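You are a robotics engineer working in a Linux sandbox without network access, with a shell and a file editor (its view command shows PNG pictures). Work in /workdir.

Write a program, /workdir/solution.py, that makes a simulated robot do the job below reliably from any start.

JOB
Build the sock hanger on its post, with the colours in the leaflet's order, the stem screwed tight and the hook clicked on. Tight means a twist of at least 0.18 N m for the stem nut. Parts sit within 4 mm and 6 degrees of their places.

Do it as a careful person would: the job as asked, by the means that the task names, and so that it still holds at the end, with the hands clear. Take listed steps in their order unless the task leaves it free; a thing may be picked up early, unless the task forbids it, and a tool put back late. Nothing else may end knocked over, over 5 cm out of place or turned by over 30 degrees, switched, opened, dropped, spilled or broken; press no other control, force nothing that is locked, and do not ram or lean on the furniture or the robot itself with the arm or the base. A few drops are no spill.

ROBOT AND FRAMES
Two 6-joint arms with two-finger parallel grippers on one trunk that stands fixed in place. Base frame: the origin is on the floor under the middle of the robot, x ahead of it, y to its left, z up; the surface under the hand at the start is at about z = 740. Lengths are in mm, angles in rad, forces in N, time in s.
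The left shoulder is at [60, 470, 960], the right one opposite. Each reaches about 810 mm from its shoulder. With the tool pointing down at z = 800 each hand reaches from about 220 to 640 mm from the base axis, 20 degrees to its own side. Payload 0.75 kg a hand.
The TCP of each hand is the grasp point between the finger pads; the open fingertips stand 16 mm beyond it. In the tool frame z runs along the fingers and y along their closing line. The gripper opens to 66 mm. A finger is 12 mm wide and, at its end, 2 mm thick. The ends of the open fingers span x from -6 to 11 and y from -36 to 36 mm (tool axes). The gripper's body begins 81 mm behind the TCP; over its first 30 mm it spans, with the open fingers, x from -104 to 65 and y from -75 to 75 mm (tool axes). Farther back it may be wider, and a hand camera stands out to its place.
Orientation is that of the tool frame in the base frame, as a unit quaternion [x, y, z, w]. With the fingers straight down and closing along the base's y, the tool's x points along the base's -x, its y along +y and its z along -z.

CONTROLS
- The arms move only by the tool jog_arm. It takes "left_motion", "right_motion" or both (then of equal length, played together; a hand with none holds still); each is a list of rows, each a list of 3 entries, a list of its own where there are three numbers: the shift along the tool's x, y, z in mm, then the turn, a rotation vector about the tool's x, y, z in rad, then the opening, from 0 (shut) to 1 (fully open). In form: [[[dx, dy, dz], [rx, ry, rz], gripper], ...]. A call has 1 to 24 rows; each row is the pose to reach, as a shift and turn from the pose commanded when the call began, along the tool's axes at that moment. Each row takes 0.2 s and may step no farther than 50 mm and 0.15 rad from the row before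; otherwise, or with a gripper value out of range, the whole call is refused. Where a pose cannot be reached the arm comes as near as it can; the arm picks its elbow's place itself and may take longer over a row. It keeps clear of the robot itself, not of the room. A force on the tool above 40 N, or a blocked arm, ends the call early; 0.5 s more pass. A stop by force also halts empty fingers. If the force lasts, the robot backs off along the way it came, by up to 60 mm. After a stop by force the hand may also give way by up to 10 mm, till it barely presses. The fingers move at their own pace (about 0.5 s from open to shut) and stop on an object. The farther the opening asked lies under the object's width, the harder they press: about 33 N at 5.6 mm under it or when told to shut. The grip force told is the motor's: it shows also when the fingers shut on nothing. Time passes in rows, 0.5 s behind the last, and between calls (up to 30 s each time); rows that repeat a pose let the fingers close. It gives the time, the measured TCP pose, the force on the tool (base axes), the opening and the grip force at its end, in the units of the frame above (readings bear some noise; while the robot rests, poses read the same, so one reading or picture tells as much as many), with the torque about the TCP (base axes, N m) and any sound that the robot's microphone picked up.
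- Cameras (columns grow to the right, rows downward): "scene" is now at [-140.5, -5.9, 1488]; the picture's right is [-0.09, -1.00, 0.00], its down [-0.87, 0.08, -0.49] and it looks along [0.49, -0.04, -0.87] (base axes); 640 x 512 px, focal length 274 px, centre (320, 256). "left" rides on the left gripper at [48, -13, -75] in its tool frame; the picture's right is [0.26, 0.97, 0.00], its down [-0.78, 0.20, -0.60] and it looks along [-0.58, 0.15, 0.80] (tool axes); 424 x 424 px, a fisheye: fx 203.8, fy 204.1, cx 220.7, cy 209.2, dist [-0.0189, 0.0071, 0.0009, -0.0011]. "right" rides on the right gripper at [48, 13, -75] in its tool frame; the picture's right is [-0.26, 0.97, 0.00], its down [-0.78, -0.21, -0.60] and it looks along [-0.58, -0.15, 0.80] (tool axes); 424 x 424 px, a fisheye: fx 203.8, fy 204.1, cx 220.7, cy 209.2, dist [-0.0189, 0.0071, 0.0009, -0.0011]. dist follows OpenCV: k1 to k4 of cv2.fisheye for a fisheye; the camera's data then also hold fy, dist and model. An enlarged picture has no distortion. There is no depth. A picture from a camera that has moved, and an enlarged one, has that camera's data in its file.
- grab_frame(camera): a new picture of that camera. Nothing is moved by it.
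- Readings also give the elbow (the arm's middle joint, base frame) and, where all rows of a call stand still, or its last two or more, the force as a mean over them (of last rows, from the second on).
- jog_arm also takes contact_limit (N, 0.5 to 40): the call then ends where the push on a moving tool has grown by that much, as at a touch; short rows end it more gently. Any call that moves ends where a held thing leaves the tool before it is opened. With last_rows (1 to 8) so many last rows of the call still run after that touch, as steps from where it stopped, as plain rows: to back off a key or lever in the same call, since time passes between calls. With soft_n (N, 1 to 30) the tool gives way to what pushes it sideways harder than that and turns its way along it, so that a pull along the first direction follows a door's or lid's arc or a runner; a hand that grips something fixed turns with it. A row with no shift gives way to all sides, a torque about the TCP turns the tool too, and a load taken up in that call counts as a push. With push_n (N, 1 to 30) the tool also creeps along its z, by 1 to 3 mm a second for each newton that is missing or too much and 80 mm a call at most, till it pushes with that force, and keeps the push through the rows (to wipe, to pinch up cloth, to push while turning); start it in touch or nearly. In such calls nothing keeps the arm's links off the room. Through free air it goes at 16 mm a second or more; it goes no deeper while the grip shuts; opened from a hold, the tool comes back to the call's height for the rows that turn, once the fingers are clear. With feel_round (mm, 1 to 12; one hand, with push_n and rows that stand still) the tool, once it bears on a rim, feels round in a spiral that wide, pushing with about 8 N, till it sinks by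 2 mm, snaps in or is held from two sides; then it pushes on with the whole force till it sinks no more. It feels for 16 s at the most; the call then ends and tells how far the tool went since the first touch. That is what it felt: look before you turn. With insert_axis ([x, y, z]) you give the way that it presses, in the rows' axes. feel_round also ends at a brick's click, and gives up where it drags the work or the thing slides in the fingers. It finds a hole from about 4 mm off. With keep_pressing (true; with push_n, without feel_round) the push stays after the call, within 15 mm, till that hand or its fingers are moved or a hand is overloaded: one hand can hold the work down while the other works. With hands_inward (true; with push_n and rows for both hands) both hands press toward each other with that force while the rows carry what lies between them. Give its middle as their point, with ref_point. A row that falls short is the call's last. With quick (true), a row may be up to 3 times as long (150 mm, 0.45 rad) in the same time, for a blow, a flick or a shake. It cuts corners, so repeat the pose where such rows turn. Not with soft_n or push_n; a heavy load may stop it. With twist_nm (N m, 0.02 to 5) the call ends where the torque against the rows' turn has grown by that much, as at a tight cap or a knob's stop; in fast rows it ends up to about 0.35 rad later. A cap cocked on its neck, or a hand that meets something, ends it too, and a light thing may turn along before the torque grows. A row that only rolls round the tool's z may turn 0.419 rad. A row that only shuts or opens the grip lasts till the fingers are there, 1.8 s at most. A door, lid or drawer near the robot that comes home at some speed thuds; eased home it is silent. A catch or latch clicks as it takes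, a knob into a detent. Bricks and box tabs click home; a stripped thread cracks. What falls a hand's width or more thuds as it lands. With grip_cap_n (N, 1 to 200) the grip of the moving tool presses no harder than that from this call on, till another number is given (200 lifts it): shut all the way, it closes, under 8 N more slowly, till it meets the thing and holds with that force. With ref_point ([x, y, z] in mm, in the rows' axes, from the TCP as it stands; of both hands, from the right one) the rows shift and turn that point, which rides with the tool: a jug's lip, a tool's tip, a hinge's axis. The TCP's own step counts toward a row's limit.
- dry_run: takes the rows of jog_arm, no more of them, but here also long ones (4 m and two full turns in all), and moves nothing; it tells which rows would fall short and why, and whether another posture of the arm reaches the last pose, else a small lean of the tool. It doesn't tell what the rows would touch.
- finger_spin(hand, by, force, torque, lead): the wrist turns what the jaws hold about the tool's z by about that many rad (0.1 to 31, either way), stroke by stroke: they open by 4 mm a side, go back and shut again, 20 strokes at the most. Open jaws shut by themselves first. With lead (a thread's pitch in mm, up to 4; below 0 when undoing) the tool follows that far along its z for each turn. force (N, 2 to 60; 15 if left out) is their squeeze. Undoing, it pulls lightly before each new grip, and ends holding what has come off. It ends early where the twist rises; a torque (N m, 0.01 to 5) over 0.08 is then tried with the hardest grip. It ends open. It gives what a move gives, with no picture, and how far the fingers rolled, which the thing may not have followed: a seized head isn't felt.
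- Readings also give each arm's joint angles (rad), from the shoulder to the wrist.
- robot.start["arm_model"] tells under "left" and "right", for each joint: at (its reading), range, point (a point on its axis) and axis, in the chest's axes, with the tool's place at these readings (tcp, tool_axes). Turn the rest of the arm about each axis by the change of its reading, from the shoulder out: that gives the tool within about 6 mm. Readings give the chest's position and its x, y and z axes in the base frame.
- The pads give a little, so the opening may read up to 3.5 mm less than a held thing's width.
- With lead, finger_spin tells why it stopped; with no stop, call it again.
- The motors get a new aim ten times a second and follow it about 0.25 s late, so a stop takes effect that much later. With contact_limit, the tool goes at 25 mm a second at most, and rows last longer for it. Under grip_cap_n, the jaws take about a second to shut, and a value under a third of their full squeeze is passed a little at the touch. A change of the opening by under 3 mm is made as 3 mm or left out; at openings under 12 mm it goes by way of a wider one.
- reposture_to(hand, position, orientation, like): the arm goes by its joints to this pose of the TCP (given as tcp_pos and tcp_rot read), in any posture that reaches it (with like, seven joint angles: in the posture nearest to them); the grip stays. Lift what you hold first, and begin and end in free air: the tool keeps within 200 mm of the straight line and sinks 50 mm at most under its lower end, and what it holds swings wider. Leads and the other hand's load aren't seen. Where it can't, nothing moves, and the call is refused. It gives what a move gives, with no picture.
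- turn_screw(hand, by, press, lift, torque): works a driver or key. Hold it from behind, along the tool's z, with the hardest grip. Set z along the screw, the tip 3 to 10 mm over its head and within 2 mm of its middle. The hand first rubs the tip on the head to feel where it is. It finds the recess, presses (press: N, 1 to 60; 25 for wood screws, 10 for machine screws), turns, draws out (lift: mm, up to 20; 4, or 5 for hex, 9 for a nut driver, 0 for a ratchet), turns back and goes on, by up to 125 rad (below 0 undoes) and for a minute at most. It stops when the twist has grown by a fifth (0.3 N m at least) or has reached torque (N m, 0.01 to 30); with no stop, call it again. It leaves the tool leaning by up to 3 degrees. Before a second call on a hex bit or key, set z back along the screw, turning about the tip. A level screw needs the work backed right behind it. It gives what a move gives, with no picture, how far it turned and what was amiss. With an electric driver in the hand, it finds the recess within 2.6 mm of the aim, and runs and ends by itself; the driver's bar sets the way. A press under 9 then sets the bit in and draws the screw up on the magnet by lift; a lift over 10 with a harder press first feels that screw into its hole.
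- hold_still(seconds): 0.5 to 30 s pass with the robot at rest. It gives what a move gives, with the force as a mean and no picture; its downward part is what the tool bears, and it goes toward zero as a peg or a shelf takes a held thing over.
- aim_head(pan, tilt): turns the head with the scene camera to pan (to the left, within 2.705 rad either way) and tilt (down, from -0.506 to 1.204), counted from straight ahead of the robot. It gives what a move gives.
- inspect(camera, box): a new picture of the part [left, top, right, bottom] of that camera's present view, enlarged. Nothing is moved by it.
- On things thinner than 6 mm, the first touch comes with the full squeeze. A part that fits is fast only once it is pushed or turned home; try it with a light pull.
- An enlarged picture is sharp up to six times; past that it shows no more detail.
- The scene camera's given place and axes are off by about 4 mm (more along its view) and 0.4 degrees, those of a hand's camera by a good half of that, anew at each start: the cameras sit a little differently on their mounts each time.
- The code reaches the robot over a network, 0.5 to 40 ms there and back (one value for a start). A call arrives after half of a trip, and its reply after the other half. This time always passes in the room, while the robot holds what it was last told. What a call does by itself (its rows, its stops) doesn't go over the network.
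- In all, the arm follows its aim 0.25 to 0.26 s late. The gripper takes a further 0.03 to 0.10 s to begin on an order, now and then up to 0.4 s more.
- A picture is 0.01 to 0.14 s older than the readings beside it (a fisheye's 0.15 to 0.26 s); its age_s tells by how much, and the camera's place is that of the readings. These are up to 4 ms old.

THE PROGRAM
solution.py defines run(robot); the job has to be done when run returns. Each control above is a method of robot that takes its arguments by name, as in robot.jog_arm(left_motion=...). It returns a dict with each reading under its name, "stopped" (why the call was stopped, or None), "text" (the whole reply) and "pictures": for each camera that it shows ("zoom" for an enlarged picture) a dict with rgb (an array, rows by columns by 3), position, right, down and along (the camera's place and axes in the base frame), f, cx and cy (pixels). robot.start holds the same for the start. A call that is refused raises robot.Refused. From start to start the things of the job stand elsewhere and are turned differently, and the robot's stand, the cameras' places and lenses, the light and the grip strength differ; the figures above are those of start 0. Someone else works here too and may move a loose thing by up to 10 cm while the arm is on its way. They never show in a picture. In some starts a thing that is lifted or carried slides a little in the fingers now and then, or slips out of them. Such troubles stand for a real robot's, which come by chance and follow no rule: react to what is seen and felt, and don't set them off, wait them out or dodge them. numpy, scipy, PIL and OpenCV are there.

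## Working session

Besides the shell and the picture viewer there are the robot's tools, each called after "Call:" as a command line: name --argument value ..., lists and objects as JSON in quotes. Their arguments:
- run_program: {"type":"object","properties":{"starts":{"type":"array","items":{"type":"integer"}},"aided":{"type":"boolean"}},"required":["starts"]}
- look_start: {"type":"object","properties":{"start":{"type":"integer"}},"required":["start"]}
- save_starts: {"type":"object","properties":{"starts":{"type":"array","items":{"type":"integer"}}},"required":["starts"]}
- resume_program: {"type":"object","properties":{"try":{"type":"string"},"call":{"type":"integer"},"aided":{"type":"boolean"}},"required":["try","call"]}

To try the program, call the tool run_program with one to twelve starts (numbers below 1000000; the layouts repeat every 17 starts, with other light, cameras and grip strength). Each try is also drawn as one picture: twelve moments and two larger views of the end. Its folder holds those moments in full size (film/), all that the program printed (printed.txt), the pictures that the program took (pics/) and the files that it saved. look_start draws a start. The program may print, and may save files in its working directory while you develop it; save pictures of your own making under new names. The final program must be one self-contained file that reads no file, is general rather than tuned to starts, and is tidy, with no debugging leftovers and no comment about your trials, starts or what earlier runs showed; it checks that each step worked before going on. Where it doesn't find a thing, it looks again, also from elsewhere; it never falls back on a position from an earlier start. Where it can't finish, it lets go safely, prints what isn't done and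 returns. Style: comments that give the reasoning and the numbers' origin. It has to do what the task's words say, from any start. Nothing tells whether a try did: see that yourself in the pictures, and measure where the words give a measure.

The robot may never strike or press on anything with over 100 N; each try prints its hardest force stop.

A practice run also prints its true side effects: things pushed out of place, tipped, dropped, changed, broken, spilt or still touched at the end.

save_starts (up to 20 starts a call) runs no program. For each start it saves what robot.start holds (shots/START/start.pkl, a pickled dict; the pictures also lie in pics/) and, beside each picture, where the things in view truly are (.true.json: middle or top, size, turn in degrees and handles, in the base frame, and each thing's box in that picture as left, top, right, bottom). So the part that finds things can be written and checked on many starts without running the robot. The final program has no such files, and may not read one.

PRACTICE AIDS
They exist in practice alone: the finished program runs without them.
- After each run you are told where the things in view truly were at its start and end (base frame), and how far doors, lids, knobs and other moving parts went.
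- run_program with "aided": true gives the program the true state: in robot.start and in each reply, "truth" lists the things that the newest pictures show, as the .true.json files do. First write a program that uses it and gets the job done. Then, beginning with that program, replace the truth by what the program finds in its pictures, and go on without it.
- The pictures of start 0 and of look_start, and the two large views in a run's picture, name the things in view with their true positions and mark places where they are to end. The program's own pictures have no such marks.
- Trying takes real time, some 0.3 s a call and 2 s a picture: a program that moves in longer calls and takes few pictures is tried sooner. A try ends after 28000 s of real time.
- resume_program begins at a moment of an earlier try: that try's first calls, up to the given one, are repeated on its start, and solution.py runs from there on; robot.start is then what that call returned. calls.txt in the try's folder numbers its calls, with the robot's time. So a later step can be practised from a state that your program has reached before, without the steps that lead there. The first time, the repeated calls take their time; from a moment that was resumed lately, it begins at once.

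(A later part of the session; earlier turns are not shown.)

View /workdir/pics/m.png

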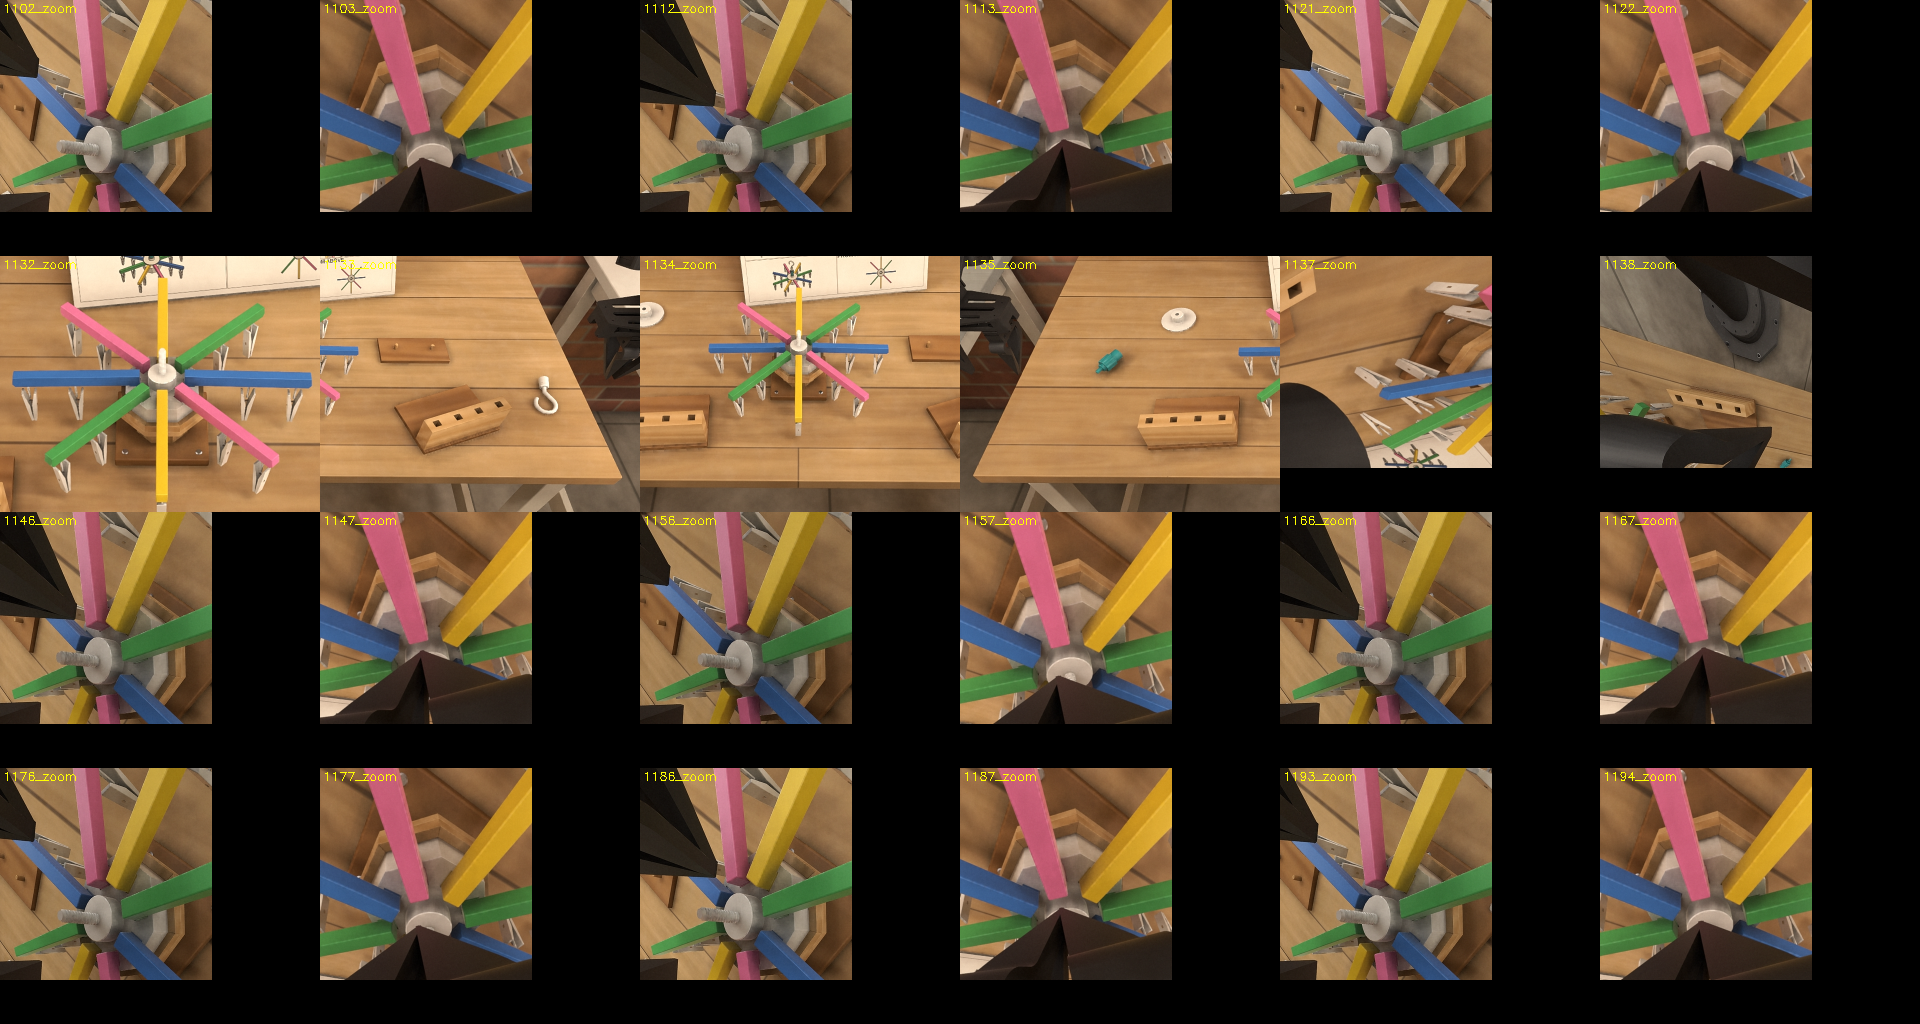

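```bash
cd /workdir; python3 dev/build.py; grep -v "# DEV" src/g_grasps.py
```

```text
# ---------------------------------------------------------------------------
# Choosing grasps
# ---------------------------------------------------------------------------

APPROACH = 55.0               # from here the hand looks at a thing, then goes straight to it
PICK_GAP, RELEASE_GAP = 14.0, 8.0     # by how much the fingers are wider than the thing


class Grasp:
    """The tool's pose in a thing's frame, the thing's width there, and what speaks against it."""

    def __init__(self, T, width, cost, mounts):
        self.T, self.width, self.cost = T, width, cost
        self.mounts = mounts                  # whether the thing may be pushed home by it


def pinches(shape, point, closing, approach, width, leans, spins=(0,), depths=(10,), cost=0.0, mounts=True):
    """Grasps across a point: leaning about the closing line, spun about z, the camera to either side.

    depth is how far beyond the TCP the point lies between the fingers; their tips are at 16.
    """
    grasps = []
    for lean, spin, depth, flip in itertools.product(leans, spins, depths, (1, -1)):
        axes = np.c_[np.cross(closing, approach), closing, approach] * [flip, flip, 1]
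        T = rot_z(spin * DEG) @ pose(axes, point) @ rot_y(flip * lean * DEG) @ shift(-3, 0, -depth)
        grasps.append(Grasp(T, width, cost + 0.05 * (depth - min(depths)), mounts))
    free = gripper_clearance(stack(grasps), width + RELEASE_GAP, [(shape, np.eye(4))]) > 0.5
    return [grasp for grasp, ok in zip(grasps, free) if ok]


def stack(grasps):
    return np.array([grasp.T for grasp in grasps])


def arm_grasps():
    """Over the tenon, where a push does not tip the bar; farther out or flat, only to pass it on."""
    bar, grasps = ARMS["blue"], []
    for x, cost in ((3, 0.0), (10, 0.3), (17, 0.7), (25, 1.2)):
        grasps += pinches(bar, (x, 0, 9), EY, -EZ, 12, range(-50, 56, 5), cost=cost)
    for x, cost in ((96, 0.0), (130, 0.3)):
        grasps += pinches(bar, (x, 0, 7), EY, -EZ, 12, range(-60, 61, 15), cost=cost, mounts=False)
    for x, way in itertools.product((40, 96), (EY, -EY)):
        grasps += pinches(bar, (x, 0, 7), EZ, way, 14, range(-30, 31, 15), depths=(13,), cost=1, mounts=False)
    return grasps


# Nut and hook lie with their x or y upright. A grasp from their upper end can stand them up; by
# the others they are only laid down anew. Where a part is thin, the tool can also lean sideways.
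STANDING_LEANS, OTHER_LEANS = range(35, 71, 5), range(80, 151, 10)


def nut_grasps():
    spins = np.arange(156, 205, 6)
    return (pinches(NUT, (0, 0, 33), EY, -EZ, 2 * NUT_RADIUS, STANDING_LEANS, spins, (7, 11))
            + pinches(NUT, (0, 0, 33), EY, -EZ, 2 * NUT_RADIUS, OTHER_LEANS, spins, (7, 11), mounts=False)
            + pinches(NUT, (0, 0, 8), EY, -EZ, 21.8, range(70, 151, 10), range(144, 217, 6), (12,), 0.7, False)
            + pinches(NUT, (0, 0, 61), EY, -EZ, 7.8, range(40, 131, 10), range(130, 231, 10), (12,), 1, False))


def hook_grasps():
    grasps = []
    for up in (1, -1):
        spins = 90 * up + np.arange(-12, 13, 6)
        grasps += pinches(HOOK, (0, 0, 12), EY, -EZ, 2 * CAP_RADIUS, STANDING_LEANS, spins, (11, 13))
        grasps += pinches(HOOK, (0, 0, 12), EY, -EZ, 2 * CAP_RADIUS, OTHER_LEANS, spins, (11, 13), mounts=False)
        for angle, (leans, depth) in itertools.product(np.arange(50, 281, 15) * DEG, (
                ((-15, 0, 15), 13.5), ((-30, 30), 15), ((-55, -42, 42, 55), 16.5))):
            out = np.array([np.sin(angle), 0, -np.cos(angle)])
            grasps += pinches(HOOK, LOOP_MIDDLE * EZ + LOOP_RADIUS * out, out, up * EY, 2 * WIRE_RADIUS,
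                              leans, depths=(depth,), cost=1.5, mounts=False)
    return grasps


ARM_GRASPS, NUT_GRASPS, HOOK_GRASPS = arm_grasps(), nut_grasps(), hook_grasps()
DISC_GRASPS = pinches(DISC, (0, 0, 13), EY, -EZ, 2 * DISC_BOSS, range(0, 51, 10), range(0, 360, 12))
SCREW_GRASPS = pinches(NUT, (0, 0, 36), EY, -EZ, 2 * NUT_RADIUS, range(20, 56, 5), depths=(9,))
STUD_GRASPS = pinches(HUB, (0, 0, 36), EY, -EZ, 2 * STUD_RADIUS, range(10, 56, 10), range(0, 360, 15), (9,))


def bearings(point, spins, leans, width=0):
    """Poses in which the fingers, this far apart, bear on a point with the lowest edge of their tips."""
    return [Grasp(tool_at(point, spin * DEG, lean * DEG) @ shift(-8, 0, -16), width, lean / 100, False)
            for spin in spins for lean in leans]


ARM_POKES = bearings([1, 0, BAR_TOP], range(0, 360, 15), range(0, 51, 10))
DISC_POKES = [poke for a in range(0, 360, 45)
              for poke in bearings(polar(10, a * DEG, DISC_TOP), [a + 180], (10, 30, 50))]
# The fingers pinch the hook's wire, the loop between them, and stand on the shoulder of its cap.
SHOULDER_GRASPS = [grasp for a in (-15, 0, 15, 165, 180, 195)
                   for grasp in bearings(polar(3, a * DEG, CAP_TOP), [a], range(40, 66, 5), 2 * WIRE_RADIUS)]


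def strain(hand, stages):
    """The cost of going through these stages (first axis) of tool poses; infinite if it can't."""
    q = hand.joints_for(stages)
    room = hand.room(stages).min(0)
    smooth = np.abs(np.diff(q, axis=0, prepend=q[:1])).max((0, -1)) < 0.9
    # A nearly straight elbow or wrist has to turn far for a small correction.
    cost = 4 * np.maximum(0.25 - room, 0) + np.maximum(0.6 - q[..., 4].min(0), 0)
    return np.where((room > 0.02) & smooth, cost, np.inf)


def crowding(hand, costs, stages, widths, obstacles):
    """Adds to the finite costs what nearness to obstacles at these stages costs."""
    least = np.where(np.isfinite(costs), 30.0, 0)
    for width, tools in itertools.product(np.unique(widths), stages):
        which = (least > 0.3) & (widths == width)
        if which.any():
            least[which] = np.minimum(least[which], hand_clearance(hand, tools[which], width, obstacles))
    return costs + np.where(least > 0.3, 0.2 * np.maximum(5 - least, 0) + 0.01 * (30 - least), np.inf)


def pick_costs(hand, T, grasps, obstacles):
    """For each grasp, the cost of taking a thing at T and lifting it."""
    tools = T @ stack(grasps)
    stages = np.array([tools @ shift(z=-APPROACH), tools, shift(z=30) @ tools])
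    costs = strain(hand, stages) + [grasp.cost for grasp in grasps]
    widths = np.array([grasp.width + PICK_GAP for grasp in grasps])
    # A fingertip may brush the table: the soft arm gives way by a few millimetres at 2 N.
    obstacles = [(shape, shift(z=-4 * (shape is FURNITURE)) @ at) for shape, at in obstacles]
    return crowding(hand, costs, stages[1::-1], widths, obstacles)


class Seat:
    """Where a part belongs. Each way is a list of the part's poses on its way in, up to its release."""

    def __init__(self, T, ways, handicaps, mouth, references):
        self.T, self.ways, self.handicaps = T, T @ np.array(ways), np.array(handicaps, float)
        self.mouth = mouth                    # how high the part stands when it rests on the rim
        self.references = references          # the things that show the cameras where the seat is

    def costs(self, hand, grasps, obstacles, slack=-0.3):
        """By way and grasp, the cost of mounting the part and drawing the hand back.

        To save time, a way is left out unless it promises to come within slack of the grasp's best.
        """
        tools = np.swapaxes(self.ways, 0, 1)[:, :, None] @ stack(grasps)
        stages = np.concatenate([tools, tools[-1:] @ shift(z=-25)])
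        hopes = self.handicaps[:, None] + [grasp.cost if grasp.mounts else np.inf for grasp in grasps]
        possible = np.isfinite(hopes) & (hand.room(tools[0]) > 0)
        hopes[~possible] = np.inf
        hopes[possible] += strain(hand, stages[:, possible])
        costs, each = np.full(hopes.shape, np.inf), np.arange(len(grasps))
        widths = np.array([grasp.width + RELEASE_GAP for grasp in grasps])
        for way in np.argsort(hopes, 0):
            hope = np.where(hopes[way, each] < costs.min(0) + slack, hopes[way, each], np.inf)
            costs[way, each] = crowding(hand, hope, stages[:, way, each][[-2, -1, 1]], widths, obstacles)
        return costs


HANDOVER_GAP = 16.0           # the least that the two grippers stay apart


def plan_handover(world, giver, gives, give_costs, take_costs, obstacles):
    """The cheapest way to pass a peg arm to the other hand: (cost, give, take, the arm's pose, approach)."""
    taker, edge = world.other(giver), world.hub.T[0, 3] - TABLE_FRONT
    give_costs = give_costs + [10.0 * (grasp.mounts and len(gives) > 1) for grasp in gives]
    best = [np.argsort(costs)[:min(60, np.isfinite(costs).sum())] for costs in (give_costs, take_costs)]
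    if not len(best[0]) or not len(best[1]):
        return None
    gives, takes = [gives[k] for k in best[0]], [ARM_GRASPS[k] for k in best[1]]
    offered, taken = stack(gives), stack(takes)
    backs = np.array([np.eye(4)] + [shift(*APPROACH * unit([x, 0, -1])) for x in (0, 1, -1)])
    apart = np.array([gripper_clearance(taken[:, None] @ backs, takes[0].width + PICK_GAP, [(gripper_shape(24), T)])
                      for T in offered])
    # The taker comes straight on where it can, else aslant from the side away from the giver.
    back = 1 + np.argmax(apart[..., 1:] - [0, 4, 4], -1)
    apart = np.minimum(apart[..., 0], np.take_along_axis(apart, back[..., None], -1)[..., 0])
    pairs = np.add.outer(give_costs[best[0]], take_costs[best[1]])
    pairs += np.where(apart > HANDOVER_GAP, 0.05 * (30 - apart) + 0.3 * (back > 1), np.inf)
    # They meet above the hanger, well beyond the table's edge, with the thing as upright as may be.
    choices = list(itertools.product(edge + np.array([30, 85, 140]), (-80, 0, 80), range(0, 360, 15),
                                     (0, 25, -25), (0, 45, -45, 90, -90)))
    x, y, yaw, pitch, roll = np.array(choices, float).T
    meetings = rot_z(yaw * DEG) @ rot_y(pitch * DEG) @ rot_x(roll * DEG)
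    meetings[:, :3, 3] = np.c_[x, y, 0 * x + 985] - meetings[:, :3, :3] @ offered[:, :3, 3].mean(0) / 2
    ease = [np.array([strain(hand, meetings @ np.array([T, T @ shift(z=-APPROACH)])[:, None]) for T in tools])
            for hand, tools in ((giver, offered), (taker, taken))]
    total = pairs[..., None] + ease[0][:, None] + ease[1] + (np.abs(pitch) + np.abs(roll)) / 60 + 2 * (x < edge + 60)
    for k in np.argsort(total, None)[:60]:
        i, j, m = np.unravel_index(k, total.shape)
        if not np.isfinite(total[i, j, m]):
            break
        tools = meetings[m] @ offered[i], meetings[m] @ taken[j]
        if taker.room(tools[1] @ backs[back[i, j]]) > 0 and all(
                hand_clearance(hand, T[None], 30, obstacles + arm_bodies(mate, U, 24))[0] > HANDOVER_GAP - 2
                for hand, T, mate, U in ((giver, tools[0], taker, tools[1]), (taker, tools[1], giver, tools[0]))):
            return total[i, j, m], gives[i], takes[j], meetings[m], backs[back[i, j]]
    return None


def cornered(corner, tilt, inset, z):
    """A peg arm's pose in its seat's frame, tipped both ways so that one corner of its tenon is lowest.

    corner gives the signs of its x and y. It lies inset from both walls, and z above the hub's top.
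    """
    x, y = corner
    place = shift(x * (SOCKET_HALF - inset), y * (SOCKET_HALF - inset), z)
    return place @ rot_y(x * tilt) @ rot_x(-y * tilt) @ shift(-x * BAR_HALF, -y * BAR_HALF, TENON)


def socket(world, angle):
    """The pose of a peg arm that is seated at this heading."""
    return world.hub.T @ rot_z(angle) @ shift(SOCKET_RADIUS)


def arm_seat(world, angle, obstacles):
    """The tenon has 0.5 mm of play and no chamfer, and the arm is placed to about 1 mm.

    So it goes in corner first: that corner dips into the socket 4 mm clear of the walls (1.8 mm
    deep at 12 degrees), is drawn into the socket's corner, and is set upright against both walls.
    Fingers that would meet the hub's boss let go with the tenon half in.
    """
    ways, handicaps = [], []
    for corner, tilt, proud in itertools.product(itertools.product((-1, 1), repeat=2), (12, 8), (0, 10)):
        inset = tilt / 4 + 1
        ways.append([cornered(corner, share * tilt * DEG, *place) for share, place in (
            (1, (inset, 14)), (1, (inset, 3)), (1, (-2, -5)), (0, (-1, -12)))] + [shift(z=proud)])
        handicaps.append(0.1 * proud + 0.2 * (12 - tilt) + 0.1 * corner[0])
    T, skin = socket(world, angle), ARMS["blue"].skin
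    tips = clearance(apply(T @ np.array(ways), skin[skin[:, 0] > 50]), 0, obstacles, 8).min(1)
    return Seat(T, ways, handicaps + 0.25 * (tips.max() - tips), TENON, [world.hub])


def peg_seat(world, level, top, proud, references):
    """A seat on a round peg that reaches from level to top above the hub; the part may be turned any way.

    It slides on by itself until it stands proud by so much.
    """
    mouth = top - level
    ways = [[rot_z(spin) @ shift(z=z) for z in (mouth + 12, mouth + 3, mouth - 9, proud)] for spin in ALL_ROUND]
    return Seat(world.hub.T @ shift(z=level), ways, 0 * ALL_ROUND, mouth, references)
```

Call:
run_program --starts '[385,382,380,384]'

```text
start 385: the program ran to its end; ended at 1396 s after 909 calls; force stops 0; side effects: none; picture: runs/044_start385/film.png
truly, at the start (base frame, mm): blue peg arm middle [361.0, 306.0, 785.0], turned -1.0 degrees; green peg arm middle [360.0, -264.0, 785.0], turned -2.0 degrees; yellow peg arm middle [362.0, 394.0, 785.0], turned -1.0 degrees; pink peg arm middle [357.0, -352.0, 785.0], turned -2.0 degrees; blue peg arm middle [361.0, -220.0, 785.0], turned -2.0 degrees; green peg arm middle [361.0, 350.0, 785.0], turned -1.0 degrees; yellow peg arm middle [358.0, -308.0, 785.0], turned -2.0 degrees; pink peg arm middle [361.0, 262.0, 785.0], turned -1.0 degrees; locking disc middle [615.0, 296.0, 749.0], turned -81.0 degrees; stem nut middle [314.0, -405.0, 754.0], turned 112.0 degrees; swivel hook middle [572.0, -201.0, 753.0], turned 87.0 degrees; eight-sided hub middle [480.0, 50.0, 831.0], turned -90.0 degrees; arm rack middle [336.0, 329.0, 774.0], turned -91.0 degrees; arm rack middle [333.0, -285.0, 774.0], turned -92.0 degrees
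truly, at the end (base frame, mm): blue peg arm middle [482.0, 146.0, 799.0], turned 89.0 degrees; green peg arm middle [547.0, -20.0, 799.0], turned -46.0 degrees; yellow peg arm middle [576.0, 48.0, 799.0], turned -1.0 degrees; pink peg arm middle [410.0, -17.0, 799.0], turned -136.0 degrees; blue peg arm middle [478.0, -46.0, 799.0], turned -91.0 degrees; green peg arm middle [413.0, 119.0, 799.0], turned 134.0 degrees; yellow peg arm middle [384.0, 52.0, 799.0], turned 179.0 degrees; pink peg arm middle [549.0, 116.0, 799.0], turned 44.0 degrees; locking disc middle [479.0, 50.0, 846.0], turned -125.0 degrees; stem nut middle [480.0, 50.0, 888.0], turned -29.0 degrees; swivel hook middle [480.0, 50.0, 952.0], turned 111.0 degrees; arm rack middle [341.0, 328.0, 774.0], turned -91.0 degrees; arm rack middle [338.0, -283.0, 774.0], turned -92.0 degrees
The stem nut is down, and tightened with 0.46 N m.
The sock hanger is built.

start 382: the program ran to its end; ended at 1654 s after 1146 calls; force stops 0; side effects: none; picture: runs/044_start382/film.png
truly, at the start (base frame, mm): blue peg arm middle [443.0, 234.0, 785.0], turned 3.0 degrees; green peg arm middle [442.0, -320.0, 785.0], turned 20.0 degrees; yellow peg arm middle [438.0, 322.0, 785.0], turned 3.0 degrees; pink peg arm middle [472.0, -403.0, 785.0], turned 20.0 degrees; blue peg arm middle [427.0, -279.0, 785.0], turned 20.0 degrees; green peg arm middle [441.0, 278.0, 785.0], turned 3.0 degrees; yellow peg arm middle [457.0, -362.0, 785.0], turned 20.0 degrees; pink peg arm middle [446.0, 190.0, 785.0], turned 3.0 degrees; locking disc middle [717.0, 340.0, 749.0], turned -150.0 degrees; stem nut middle [647.0, 73.0, 754.0], turned -157.0 degrees; swivel hook middle [483.0, -215.0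, 747.0], turned -117.0 degrees; eight-sided hub middle [530.0, 0.0, 831.0], turned -90.0 degrees; arm rack middle [416.0, 255.0, 774.0], turned -87.0 degrees; arm rack middle [425.0, -349.0, 774.0], turned -70.0 degrees
truly, at the end (base frame, mm): blue peg arm middle [530.0, 96.0, 799.0], turned 90.0 degrees; green peg arm middle [598.0, -68.0, 799.0], turned -45.0 degrees; yellow peg arm middle [627.0, 0.0, 799.0], turned 0.0 degrees; pink peg arm middle [463.0, -68.0, 799.0], turned -135.0 degrees; blue peg arm middle [531.0, -96.0, 799.0], turned -90.0 degrees; green peg arm middle [462.0, 68.0, 799.0], turned 135.0 degrees; yellow peg arm middle [434.0, 0.0, 799.0], turned 180.0 degrees; pink peg arm middle [598.0, 68.0, 799.0], turned 45.0 degrees; locking disc middle [717.0, 340.0, 749.0], turned -150.0 degrees; stem nut middle [711.0, 147.0, 754.0], turned 116.0 degrees; swivel hook middle [486.0, -560.0, 747.0], turned -101.0 degrees; arm rack middle [429.0, -345.0, 774.0], turned -69.0 degrees; arm rack middle [421.0, 252.0, 774.0], turned -87.0 degrees; peg board middle [615.0, -310.0, 751.0], turned -90.0 degrees
Trying again, since no hand can get at the stem nut.
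Trying again, since the green peg arm is not all the way down.
Trying again, since the pink peg arm is not all the way down.
Trying again, since the pink peg arm is not all the way down.
Trying again, since the pink peg arm is not all the way down.
Trying again, since the pink peg arm is not all the way down.
Trying again, since the pink peg arm is not all the way down.
Giving up, since the pink peg arm is not all the way down.
Not done: pink peg arm, disc, stem nut, hook

start 380: the program ran to its end; ended at 1520 s after 1021 calls; force stops 0; side effects: none; picture: runs/044_start380/film.png
truly, at the start (base frame, mm): blue peg arm middle [416.0, 215.0, 785.0], turned -6.0 degrees; green peg arm middle [415.0, -342.0, 785.0], turned -5.0 degrees; yellow peg arm middle [425.0, 302.0, 785.0], turned -6.0 degrees; pink peg arm middle [407.0, -430.0, 785.0], turned -5.0 degrees; blue peg arm middle [419.0, -298.0, 785.0], turned -5.0 degrees; green peg arm middle [421.0, 258.0, 785.0], turned -6.0 degrees; yellow peg arm middle [411.0, -386.0, 785.0], turned -5.0 degrees; pink peg arm middle [412.0, 171.0, 785.0], turned -6.0 degrees; locking disc middle [612.0, 243.0, 749.0], turned 113.0 degrees; stem nut middle [484.0, -156.0, 754.0], turned 3.0 degrees; swivel hook middle [609.0, -213.0, 747.0], turned 80.0 degrees; eight-sided hub middle [480.0, 0.0, 831.0], turned -90.0 degrees; arm rack middle [393.0, 239.0, 774.0], turned -96.0 degrees; arm rack middle [388.0, -362.0, 774.0], turned -95.0 degrees
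truly, at the end (base frame, mm): blue peg arm middle [483.0, 96.0, 799.0], turned 89.0 degrees; green peg arm middle [546.0, -70.0, 799.0], turned -46.0 degrees; yellow peg arm middle [576.0, -3.0, 799.0], turned -2.0 degrees; pink peg arm middle [410.0, -66.0, 799.0], turned -136.0 degrees; blue peg arm middle [477.0, -96.0, 799.0], turned -91.0 degrees; green peg arm middle [414.0, 69.0, 799.0], turned 134.0 degrees; yellow peg arm middle [384.0, 2.0, 799.0], turned 179.0 degrees; pink peg arm middle [550.0, 66.0, 799.0], turned 44.0 degrees; locking disc middle [480.0, 1.0, 846.0], turned 82.0 degrees; stem nut middle [480.0, 0.0, 888.0], turned 169.0 degrees; swivel hook middle [480.0, 0.0, 952.0], turned 10.0 degrees; arm rack middle [391.0, -360.0, 774.0], turned -95.0 degrees; arm rack middle [394.0, 249.0, 774.0], turned -95.0 degrees; peg board middle [645.0, -338.0, 751.0], turned -57.0 degrees
The stem nut is down, and tightened with 0.33 N m.
Trying again, since the right arm was stopped: stopped in row 5 (right hand): the held thing left the tool; the commanded pose is now the measured one.
The sock hanger is built.

start 384: the program ran to its end; ended at 1412 s after 956 calls; force stops 0; side effects: none; picture: runs/044_start384/film.png
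truly, at the start (base frame, mm): blue peg arm middle [425.0, 284.0, 785.0], turned 6.0 degrees; green peg arm middle [351.0, -315.0, 785.0], turned -2.0 degrees; yellow peg arm middle [416.0, 371.0, 785.0], turned 6.0 degrees; pink peg arm middle [348.0, -403.0, 785.0], turned -2.0 degrees; blue peg arm middle [353.0, -271.0, 785.0], turned -2.0 degrees; green peg arm middle [421.0, 328.0, 785.0], turned 6.0 degrees; yellow peg arm middle [350.0, -359.0, 785.0], turned -2.0 degrees; pink peg arm middle [429.0, 240.0, 785.0], turned 6.0 degrees; locking disc middle [539.0, 67.0, 749.0], turned 26.0 degrees; stem nut middle [534.0, -447.0, 754.0], turned 63.0 degrees; swivel hook middle [290.0, -162.0, 747.0], turned 129.0 degrees; eight-sided hub middle [430.0, 0.0, 831.0], turned -90.0 degrees; arm rack middle [397.0, 303.0, 774.0], turned -84.0 degrees; arm rack middle [325.0, -336.0, 774.0], turned -92.0 degrees; peg board middle [515.0, -310.0, 751.0], turned -90.0 degrees
truly, at the end (base frame, mm): blue peg arm middle [431.0, 96.0, 799.0], turned 89.0 degrees; green peg arm middle [497.0, -69.0, 799.0], turned -46.0 degrees; yellow peg arm middle [334.0, 1.0, 799.0], turned 179.0 degrees; pink peg arm middle [360.0, -67.0, 799.0], turned -136.0 degrees; blue peg arm middle [428.0, -96.0, 799.0], turned -91.0 degrees; green peg arm middle [363.0, 69.0, 799.0], turned 134.0 degrees; yellow peg arm middle [526.0, -2.0, 799.0], turned -1.0 degrees; pink peg arm middle [499.0, 67.0, 799.0], turned 44.0 degrees; locking disc middle [430.0, 1.0, 846.0], turned 100.0 degrees; stem nut middle [430.0, 0.0, 888.0], turned 155.0 degrees; swivel hook middle [430.0, 0.0, 952.0], turned 91.0 degrees; arm rack middle [326.0, -337.0, 774.0], turned -92.0 degrees; arm rack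 middle [400.0, 301.0, 774.0], turned -83.0 degrees; peg board middle [515.0, -310.0, 751.0], turned -90.0 degrees
The stem nut is down, and tightened with 0.55 N m.
The sock hanger is built.
```

```bash
cd /workdir; grep -E "seated|TROUBLE|hanger|plan " runs/044_start382/say.txt | cut -c1-150 | head -70; cat dev/showm.py
```

```text
  67 plan stem nut left [-2,8/+102t] 6.1 [595.32 453.15]
  88 plan stem nut left [-1,7/+126t] 7.3 [546.18 479.73]
  99 TROUBLE no hand can get at the stem nut 
 115 hanger 0.81 386 [ 0.28  0.13 -0.2 ] mm [ 0.19  0.14 -0.55] deg
 115 plan hook right [-0,14/+10o] 3.6 [ 636.45 -535.39]
 126 plan hook right [0,12/-180o] 4.5 [ 535.84 -564.03]
 153 plan blue peg arm left [3,9/-40t] 2.0 
 220   seated blue peg arm True [0.02 0.01 0.07] mm [-0.43  2.29  0.49] deg
 220 plan blue peg arm right [3,9/-35t] 2.2 
 290   seated blue peg arm True [ 0.38 -0.01  0.19] mm [ 0.24  0.77 -0.33] deg
 290 plan green peg arm left [3,9/-20o] 2.1 
 404   seated green peg arm True [0.7  0.96 5.75] mm [-0.12  1.59  0.03] deg
 434   seated green peg arm True [0.8  1.05 1.4 ] mm [2.56 1.01 0.25] deg
 462   seated green peg arm True [0.74 1.25 1.21] mm [3.8  0.87 0.49] deg
 488   seated green peg arm True [0.48 1.07 1.24] mm [4.8  1.13 0.41] deg
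 488 TROUBLE the green peg arm is not all the way down 
 507 hanger 0.79 228 [ 0.43 -0.35 -0.15] mm [ 0.21  0.19 -0.66] deg
 511   seated green peg arm False [0.48 1.07 1.24] mm [4.8  1.13 0.41] deg
 537   seated green peg arm True [0.35 1.68 1.13] mm [6.57 1.12 0.25] deg
 537 plan green peg arm right [96,7/-15t] 4.6 
 629   seated green peg arm True [ 0.48 -0.07  0.32] mm [ 1.15  1.58 -0.07] deg
 629 plan yellow peg arm left [3,9/+50t] 3.5 
 698   seated yellow peg arm True [-0.32 -0.05  0.86] mm [2.39 1.76 0.09] deg
 698 plan yellow peg arm right [3,9/-35t] 2.1 
 775   seated yellow peg arm True [ 0.61 -0.06  0.96] mm [-2.46  0.89  0.15] deg
 775 plan pink peg arm left [96,7/-15t] 4.7 
 948   seated pink peg arm True [ 0.75 -0.34 -0.05] mm [-1.06  1.8  -0.01] deg
 948 plan pink peg arm right [3,9/-20o] 2.9 
1066   seated pink peg arm True [1.08 0.32 5.83] mm [ 2.45  0.72 -0.61] deg
1092   seated pink peg arm True [0.41 0.36 2.56] mm [1.92 1.01 0.99] deg
1119   seated pink peg arm True [0.13 0.07 1.71] mm [1.15 0.85 0.22] deg
1147   seated pink peg arm True [-0.02 -0.26  2.06] mm [1.28 0.95 0.08] deg
1147 TROUBLE the pink peg arm is not all the way down 
1165 hanger 0.57 62 [ 0.59  0.29 -0.11] mm [-0.1  -0.02 -1.35] deg
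1169   seated pink peg arm False [-0.02 -0.26  2.06] mm [1.28 0.95 0.08] deg
1195   seated pink peg arm True [-0.15 -0.49  2.27] mm [1.09 1.13 0.24] deg
1221   seated pink peg arm True [-0.26 -0.67  2.57] mm [1.28 1.2  0.28] deg
1249   seated pink peg arm True [-0.31 -0.77  2.72] mm [1.29 1.38 0.51] deg
1249 TROUBLE the pink peg arm is not all the way down 
1267 hanger 0.56 62 [ 0.6   0.31 -0.13] mm [-0.14 -0.   -1.28] deg
1271   seated pink peg arm False [-0.31 -0.77  2.72] mm [1.29 1.38 0.51] deg
1295   seated pink peg arm True [-0.43 -0.84  2.78] mm [1.1  1.37 0.31] deg
1321   seated pink peg arm True [-0.5  -0.92  2.93] mm [1.42 1.19 0.45] deg
1350   seated pink peg arm True [-0.49 -0.93  2.99] mm [1.59 0.94 0.31] deg
1350 TROUBLE the pink peg arm is not all the way down 
1367 hanger 0.58 58 [ 0.6   0.27 -0.13] mm [-0.12  0.02 -1.26] deg
1371   seated pink peg arm False [-0.49 -0.93  2.99] mm [1.59 0.94 0.31] deg
1396   seated pink peg arm True [-0.45 -1.01  3.01] mm [1.35 1.18 0.28] deg
1423   seated pink peg arm True [-0.48 -1.07  3.  ] mm [1.38 1.12 0.18] deg
1450   seated pink peg arm True [-0.53 -1.07  2.98] mm [1.04 1.51 0.41] deg
1450 TROUBLE the pink peg arm is not all the way down 
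1468 hanger 0.61 58 [ 0.59  0.24 -0.11] mm [-0.16 -0.01 -1.29] deg
1472   seated pink peg arm False [-0.53 -1.07  2.98] mm [1.04 1.51 0.41] deg
1497   seated pink peg arm True [-0.54 -1.12  2.9 ] mm [1.04 1.41 0.55] deg
1524   seated pink peg arm True [-0.59 -1.06  2.98] mm [1.29 1.16 0.3 ] deg
1549   seated pink peg arm True [-0.52 -1.13  3.03] mm [1.31 1.15 0.23] deg
1549 TROUBLE the pink peg arm is not all the way down 
1567 hanger 0.56 60 [ 0.62  0.31 -0.12] mm [-0.06 -0.04 -1.14] deg
1570   seated pink peg arm False [-0.52 -1.13  3.03] mm [1.31 1.15 0.23] deg
1593   seated pink peg arm True [-0.47 -1.18  3.11] mm [1.11 1.25 0.37] deg
1618   seated pink peg arm True [-0.57 -1.17  2.92] mm [0.88 1.19 0.23] deg
1644   seated pink peg arm True [-0.5  -1.26  2.97] mm [1.21 1.2  0.26] deg
1644 TROUBLE the pink peg arm is not all the way down 
exec(open('/workdir/dev/base.py').read())
# showm.py run slice [scale cols]: measure views with the fitted edges
def shape_of(n):
  n=n.replace('head ','')
  return ARMS[n.split()[0]] if 'peg arm' in n else {'hub':HUB,'disc':DISC,'stem nut':NUT,'hook':HOOK,'post':POST,'rack':RACK,'board':BOARD,'leaflet':LEAFLET,'furniture':FURNITURE}[n]
if __name__=='__main__':
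  L=load(sys.argv[1]); E=[(i,e) for i,e in enumerate(L) if e['tag']=='measure']; print(len(E)); ims=[]
  for i,e in (eval('E[%s]'%sys.argv[2]) if ':' in sys.argv[2] else [E[int(k)] for k in sys.argv[2].split(',')]):
    v=unpack(e['view']); x=e['x']; c=e['centre']; ride=x[e['k']]
    items=[(shape_of(e['name']),nudged(e['part'],x[0]*e.get('held',1)+x[2]-ride,c))]+[(shape_of(n),nudged(T,-ride,c)) for n,T in e['things'] if n in e['refs']]
    hid=[(gripper_shape(round(e['widths'][0])),nudged(e['own'],x[0]-ride,c)),(gripper_shape(round(e['widths'][1])),nudged(e['mate'],x[1]-ride,c))]+[(shape_of(n),nudged(T,-ride,c)) for n,T in e['things'][1:] if T is not None and n not in e['refs']]
    im=v.rgb.astype(np.uint8)[:,:,::-1].copy(); im=cv2.resize(im,None,fx=1.5,fy=1.5,interpolation=cv2.INTER_CUBIC)
    for b,(S,T) in enumerate(items):
        t=Trace(S,T,v,hid+items[:b]+items[b+1:])
        for (u,w),k in zip((t.uv+0.5)*1.5-0.5,t.kind): cv2.circle(im,(int(u*16),int(w*16)),12,[(255,0,0),(0,0,255),(0,255,0)][k],-1,cv2.LINE_AA,4)
    ims.append(label(im,str(i)))
  sheet(ims,int(sys.argv[4]) if len(sys.argv)>4 else 2,sc=float(sys.argv[3]) if len(sys.argv)>3 else 1)
```

```bash
cd /workdir; grep -v "# DEV" src/b_vision.py | sed -n '150,460p'
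```

```text
        kind = np.where(into.any(1), HOLE, np.where((ahead != behind) | mirror.any(1), OUTLINE, CREASE))
        turn = np.where((into - mirror).any(1), (across * (into - mirror)).sum(1) > 0, ahead)
        return P, np.where(turn[:, None], -across, across), kind


def polygon(n, r, start=0.0):
    a = start + np.arange(n) * 2 * np.pi / n
    return r * np.c_[np.cos(a), np.sin(a)]


# ---------------------------------------------------------------------------
# Pictures
# ---------------------------------------------------------------------------

# Chroma (ln R/G, ln B/G) is left alone by shading, while sheen and overexposure pale it. So
# each colour is a line from pale to deep, sampled from pictures in many lights.
CHROMA = {"blue": [(-0.03, 0.17), (-0.52, 0.42), (-1.0, 0.65)],
          "teal": [(-0.28, -0.06), (-1.6, 0.0)],
          "green": [(-0.15, -0.3), (-0.55, -0.58), (-0.9, -0.9)],
          "yellow": [(0.02, -0.52), (0.1, -0.85), (0.24, -1.2), (0.2, -2.0)],
          "pink": [(0.22, 0.06), (0.5, 0.22), (0.85, 0.15)],
          "white": [(-0.02, 0.02), (0.09, -0.14)],
          "wood": [(0.06, -0.28), (0.25, -0.38), (0.48, -0.66)],
          "brick": [(0.36, -0.24), (0.7, -0.35)]}
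CHROMA_STEP, CHROMA_ZERO = 0.02, 100


def chroma_tables():
    """For each colour, its share of every chroma: the nearer its line, the larger."""
    grid = (np.stack(np.meshgrid(*[np.arange(160)] * 2), -1) - CHROMA_ZERO) * CHROMA_STEP
    pull = {}
    for name, line in CHROMA.items():
        line, far = np.array(line), []
        for a, b in zip(line, line[1:]):
            t = np.clip((grid - a) @ (b - a) / ((b - a) @ (b - a)), 0, 1)
            far.append(((grid - a - t[..., None] * (b - a)) ** 2).sum(2))
        pull[name] = 1 / (np.min(far, 0) + 0.04 ** 2) ** 2
    return {name: (p / sum(pull.values())).astype(np.float32) for name, p in pull.items()}


CHROMA_TABLES = chroma_tables()


class View:
    """A distortion-free picture; camera is its pose (right, down, along) in the frame in use."""

    def __init__(self, picture):
        self.rgb = np.asarray(picture["rgb"], np.float32)
        self.f = float(picture["f"])
        self.centre = np.array([picture["cx"], picture["cy"]], float) - 0.5
        axes = np.array([picture[k] for k in ("right", "down", "along")], float).T
        self.camera = pose(Rotation.from_matrix(axes).as_matrix(), picture["position"])
        self.size = np.array(self.rgb.shape[1::-1])
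        self.smooth = cv2.GaussianBlur(self.rgb, (0, 0), 0.9)
        self.hiders = []                      # the gripper that carries the camera
        self._likeness = {}

    def project(self, P):
        Q = apply(inv(self.camera), P)
        return self.f * Q[..., :2] / np.maximum(Q[..., 2:], 1e-3) + self.centre

    def on_level(self, uv, z):
        """Where the pixels' sight lines meet the level z."""
        flat = (np.asarray(uv, float) - self.centre) / self.f
        way = np.concatenate([flat, np.ones_like(flat[..., :1])], -1) @ self.camera[:3, :3].T
        return self.camera[:3, 3] + way * (z - self.camera[2, 3]) / way[..., 2:]

    def inside(self, uv, margin=3):
        return ((uv >= margin) & (uv < self.size - 1 - margin)).all(-1)

    def covered(self, things):
        """Per pixel, 1 where one of these (shape, pose) shows."""
        mask = np.zeros(self.rgb.shape[:2], np.float32)
        for shape, T in things + self.hiders:
            for hull in shape.hulls:
                P = apply(T, hull.points)
                if apply(inv(self.camera), P)[:, 2].min() > 10:
                    cv2.fillConvexPoly(mask, cv2.convexHull(self.project(P).round().astype(np.int32)), 1)
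        return mask

    def likeness(self, colour):
        """Per pixel, 0 to 1: how much it looks like that colour."""
        if colour not in self._likeness:
            L = np.log(self.smooth + 6)
            dark = 1 / (1 + (self.smooth.max(2) / 75) ** 8)
            table = CHROMA_TABLES[{"red wood": "wood", "black": "white"}.get(colour, colour)]
            like = sample(table, (L[..., ::2] - L[..., 1:2]) / CHROMA_STEP + CHROMA_ZERO)
            if colour in ("white", "black"):              # neither has a chroma
                like = like * (1 - dark) if colour == "white" else dark
            if colour == "red wood" and like.max() > 0.5:  # its ln R/B is 0.23 above the table's
                red = L[..., 0] - L[..., 2]
                like *= np.clip((red - np.median(red[like > 0.5]) - 0.06) / 0.12, 0, 1)
            self._likeness[colour] = like.astype(np.float32)
        return self._likeness[colour]


def sample(image, uv):
    uv = uv.astype(np.float32)
    return cv2.remap(image, uv[..., 0], uv[..., 1], cv2.INTER_LINEAR, borderMode=cv2.BORDER_REPLICATE)


# ---------------------------------------------------------------------------
# Fitting a shape's edges to pictures
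# ---------------------------------------------------------------------------

class Trace:
    """The shape's visible edge points in one view, and the picture's edges across each of them."""

    def __init__(self, shape, T, view, hiders):
        eye = view.camera[:3, 3]
        P, across, kind = shape.edges(apply(inv(T), eye))
        W = apply(T, P)
        keep = view.inside(view.project(W)) & (apply(inv(view.camera), W)[:, 2] > 15)
        for other, at in list(hiders) + view.hiders:
            keep &= ~other.blocks(apply(inv(at), eye), apply(inv(at), W), other.halo)
        self.view, self.colour = view, shape.colour
        self.P, self.kind, W, across = P[keep], kind[keep], W[keep], across[keep] @ T[:3, :3].T
        self.uv = view.project(W)
        along = unit(view.project(W + 0.1 * unit(np.cross(across, W - eye))) - self.uv)
        self.normal = along[:, ::-1] * [1, -1]
        self.normal *= np.sign(((view.project(W + 0.1 * across) - self.uv) * self.normal).sum(1))[:, None]
        self.along = along
        # Blur and sheen make an outline swell or shrink: by this many pixels, likely within 0.25 mm.
        self.swell, self.swell_size = 0.0, 0.25 * view.f / max(norm(T[:3, 3] - eye), 1)

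    def search(self, reach):
        """Find the colour steps within reach pixels, each with a weight for how well it suits."""
        s = np.arange(-reach - 4, reach + 5)
        line = self.uv[:, None] + s[:, None] * self.normal[:, None]
        rgb = sum(sample(self.view.smooth, line + k * self.along[:, None]) for k in (-2, 0, 2)) / 3
        step = (rgb[:, 2:] - rgb[:, :-2]) / 2
        strength = np.linalg.norm(step, axis=2)
        before, at, after = strength[:, 2:-4], strength[:, 3:-3], strength[:, 4:-2]
        peak = (at >= before) & (at > after)
        self.offset = s[4:-4] + 0.5 * (before - after) / np.minimum(before - 2 * at + after, -1e-6) * peak
        contrast = at / (np.linalg.norm(rgb[:, 4:-4], axis=2) + 30)
        like = sample(self.view.likeness(self.colour), line)
        inner, outer = like[:, 1:-7], like[:, 7:-1]
        kind = self.kind[:, None]
        suits = np.where(kind == OUTLINE, inner * (1 - 0.8 * outer),
                         np.where(kind == HOLE, outer * (step[:, 3:-3].sum(2) > 0), 0.6 * inner * outer))
        full = np.where(kind == CREASE, 0.012, 0.025)     # contrast per pixel of a clear edge
        self.weight = peak * suits * contrast ** 2 / (contrast ** 2 + full ** 2)

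    def residuals(self, T, sigma, centre):
        """Per point: how far its edge lies off, how sure that is, and the effect of a nudge of T."""
        camera = self.view.camera
        W = apply(T, self.P)
        Q = apply(inv(camera), W)
        moved = ((self.view.project(W) - self.uv) * self.normal).sum(1)
        off = self.offset - (moved + self.swell * (self.kind == OUTLINE))[:, None]
        w = self.weight * np.exp(-0.5 * (off / sigma) ** 2)
        total = w.sum(1)
        slope = np.c_[self.normal, -(self.normal * Q[:, :2]).sum(1) / Q[:, 2]] * self.view.f / Q[:, 2:]
        slope = slope @ camera[:3, :3].T
        return ((w * off).sum(1) / (total + 1e-9), total / (total + 0.2),
                np.c_[slope, np.cross(W - centre, slope)])

    def best_shifts(self, reach, count):
        """The picture shifts, up to reach pixels, that lay the most edge points on fitting edges."""
        k = 3                                             # a third of the size is fine enough here
        small = lambda image: cv2.resize(image, None, fx=1 / k, fy=1 / k, interpolation=cv2.INTER_AREA)
        like = small(self.view.likeness(self.colour))
        light = np.log(small(self.view.smooth).mean(2) + 10)
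        n = int(reach / k) + 1
        slopes = [[np.pad(g, n + 1) for g in np.gradient(cv2.GaussianBlur(image, (0, 0), 1.0))[::-1]]
                  for image in (like, light)]
        like = np.pad(cv2.dilate(like, np.ones((3, 3))), n + 1)
        score = np.zeros((2 * n + 1, 2 * n + 1))
        for (u, v), (nu, nv), kind in zip(((self.uv - 1) / k).round().astype(int) + 1, self.normal, self.kind):
            part = np.s_[v:v + 2 * n + 1, u:u + 2 * n + 1]
            gu, gv = slopes[int(kind != OUTLINE)]
            rise = gu[part] * nu + gv[part] * nv
            if kind == OUTLINE:
                score += np.clip(-rise / 0.15, -0.3, 1)
            elif kind == HOLE:
                score += np.clip(rise / 0.10, -0.3, 1) * like[part]
            else:
                score += 0.2 * np.clip(np.abs(rise) / 0.03, 0, 1) * like[part]
        v, u = np.nonzero(score == cv2.dilate(score, np.ones((5, 5))))
        order = np.argsort(-score[v, u])[:count]
        return [k * np.array([u[i] - n, v[i] - n], float) for i in order]


def spread(mm, deg, T=np.eye(4), centre=None):
    """The covariance of a nudge about a centre, from standard deviations along and about T's axes."""
    B = np.kron(np.eye(2), T[:3, :3])
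    if centre is not None:
        B[:3, 3:] = np.cross(B[3:, 3:].T, centre - T[:3, 3]).T
    return B @ np.diag(np.r_[np.broadcast_to(mm, 3), np.broadcast_to(deg, 3) * DEG] ** 2.0) @ B.T


def adjust(bodies, hiders, views, covs, centre, start=None, sigmas=(8, 4, 2, 1.2), unseen=()):
    """Find the nudges about a centre that lay the bodies' edges on the pictures' edges.

    There is one unknown nudge for each covariance in covs. Bodies and hiders are (shape, pose,
    mix) and views (view, mix), where mix tells which of the nudges move that thing. The window
    in which edges count narrows from round to round. unseen are the (body, view) numbers to leave
    out. Returns the nudges and, by body and view, the share of the edge points that fit and their number.
    """
    n, prior = len(covs), np.linalg.inv(block_diag(*covs))
    x = np.zeros((n, 6)) if start is None else np.array(start, float)
    for sigma in sigmas:
        traces = []
        for v, (view, riding) in enumerate(views):
            things = [(shape, nudged(T, np.subtract(mix, riding) @ x, centre)) for shape, T, mix in bodies + hiders]
            for b, (shape, T, mix) in enumerate(bodies):
                trace = Trace(*things[b], view, things[:b] + things[b + 1:])
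                if len(trace.P) > 5 and (b, v) not in unseen:
                    trace.search(int(3 * sigma) + 2)
                    traces.append((b, v, trace, T, np.subtract(mix, riding)))
        shares, counts = np.zeros((2, len(bodies), len(views)))
        for _ in range(5):
            # Each trace's swell is one more unknown.
            H = block_diag(prior, np.diag([trace.swell_size ** -2 for _, _, trace, _, _ in traces]))
            g = -H @ np.r_[x.ravel(), [trace.swell for _, _, trace, _, _ in traces]]
            for k, (b, v, trace, T, mix) in enumerate(traces):
                off, sure, J = trace.residuals(nudged(T, mix @ x, centre), sigma, centre)
                outline = trace.kind == OUTLINE
                J = np.c_[np.kron(mix[None], J), np.outer(outline, np.eye(len(traces))[k])]
                # Errors along an edge go together: a view counts as some 40 independent points.
                w = sure * min(1.0, 40 / len(off)) / (0.5 * sigma) ** 2
                H += J.T @ (J * w[:, None])
                g += J.T @ (w * off)
                counts[b, v] = (trace.kind != CREASE).sum()
                shares[b, v] = sure[trace.kind != CREASE].sum() / (counts[b, v] + 5)
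            step = np.linalg.solve(H, g)
            x = x + step[:6 * n].reshape(n, 6)
            for (_, _, trace, _, _), change in zip(traces, step[6 * n:]):
                trace.swell = np.clip(trace.swell + change, -2.5 * trace.swell_size, 2.5 * trace.swell_size)
    return x, shares, counts


class Fit:
    """A fitted pose, the share of its edge points that lie on picture edges, and their number."""

    def __init__(self, T, score, points):
        self.T, self.score, self.points = T, score, points


def refine(shape, guess, cov, views, hiders=(), start=np.zeros(6), sigmas=(8, 4, 2, 1.2)):
    """Fit one shape to pictures; cov is how unsure the guess is.

    The first camera is taken as known, and the others to 0.4 mm and 0.15 degrees against it.
    """
    mixes = np.eye(len(views))
    x, shares, counts = adjust([(shape, guess, mixes[0])], [(s, T, 0 * mixes[0]) for s, T in hiders],
                               list(zip(views, mixes * (1 - mixes[0]))), [cov] + [spread(0.4, 0.15)] * (len(views) - 1),
                               guess[:3, 3], np.outer(mixes[0], start), sigmas)
    return Fit(nudged(guess, x[0]), float((shares * counts).sum() / max(counts.sum(), 1)), int(counts.sum()))


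def locate(shape, guess, cov, views, hiders=(), reach=0.0, tries=3, sigmas=(8, 4, 2, 1.2)):
    """Like refine, but first looks up to reach mm round the guess in the first view."""
    view, starts = views[0], [np.zeros(6)]
    trace = Trace(shape, guess, view, hiders)
    if reach and len(trace.P) > 5:
        per_px = apply(inv(view.camera) @ guess, trace.P.mean(0))[2] / view.f
        # Each shift in the picture is made by the likeliest nudge that gives it.
        across = np.c_[view.camera[:3, :2].T, np.zeros((2, 3))]
        gain = cov @ across.T @ np.linalg.inv(across @ cov @ across.T)
        starts += [gain @ s * per_px for s in trace.best_shifts(reach / per_px, tries)]
    return max((refine(shape, guess, cov, views, hiders, start, sigmas) for start in starts),
               key=lambda fit: fit.score * min(1.0, fit.points / max(1, 0.5 * len(trace.P))) ** 0.5)


def search(shape, rests, views, hiders, area, holder=None, count=4):
    """Fits of a shape that lies somewhere in an area (x and y ranges), the best first.

    rests are the ways it can lie: (pose, turns about the vertical). For each, the pictures are
    laid flat at its height and matched with its outline from above, at 2 mm a pixel. holder is a
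    shape that it stands in.
    """
    grid = np.stack(np.meshgrid(*[np.arange(*ends, 2.0) for ends in area]), -1)
    # What is hidden counts a little for the shape, which may well go on behind it.
    likes = [np.where(view.covered(hiders), np.float32(0.2), view.likeness(shape.colour)) for view in views]
    hulls, fits = shape.hulls[:shape.painted], []
    for rest, turns in rests:
        body = apply(rest, np.vstack([hull.points for hull in hulls]))
        middle = (body.min(0) + body.max(0)) / 2
        points = np.dstack([grid, np.full(grid.shape[:2], middle[2])])
        plan = np.max([sample(like, view.project(points)) * view.inside(view.project(points))
                       for view, like in zip(views, likes)], 0)
        n = int(np.linalg.norm((body - middle)[:, :2], axis=1).max() / 2) + 8
        poses, matches = [rot_z(turn) @ shift(*-middle[:2]) @ rest for turn in turns], []
        for T in poses:
            inner = np.zeros((2 * n + 1, 2 * n + 1), np.uint8)
            for hull in hulls:
                corners = (apply(T, hull.points)[:, :2] / 2 + n).round().astype(np.int32)
                cv2.fillConvexPoly(inner, cv2.convexHull(corners), 1)
            band = cv2.dilate(inner, np.ones((13, 13))) - cv2.dilate(inner, np.ones((5, 5)))
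            matches.append(cv2.filter2D(plan, -1, inner / inner.sum() - 0.8 * band / band.sum(),
                                        borderType=cv2.BORDER_CONSTANT))
        matches = np.array(matches)
        for _ in range(count):
            k, v, u = np.unravel_index(matches.argmax(), matches.shape)
            if matches[k, v, u] < 0.25:
                break
            # Near this place, only the same thing turned well away is worth another try.
            alike = np.abs(wrap(np.array(turns) - turns[k])) < 50 * DEG
            matches[alike, max(v - n // 2, 0):v + n // 2, max(u - n // 2, 0):u + n // 2] = 0
            guess = shift(*grid[v, u]) @ poses[k]
            view = min(views, key=lambda w: np.abs(w.project(points[v, u]) / w.size - 0.5).max())
            # One picture hardly tells height and tilt, so these are kept as they are in that rest.
            cov = spread([8, 8, 0.5], [0.5, 0.5, 8], shift(*points[v, u]), guess[:3, 3])
            around = hiders + ([(holder, guess)] if holder else [])
            fits.append(locate(shape, guess, cov, [view], around, 12, 1, (6, 3, 2, 1.2)))
    return sorted(fits, key=lambda fit: -fit.score)
```

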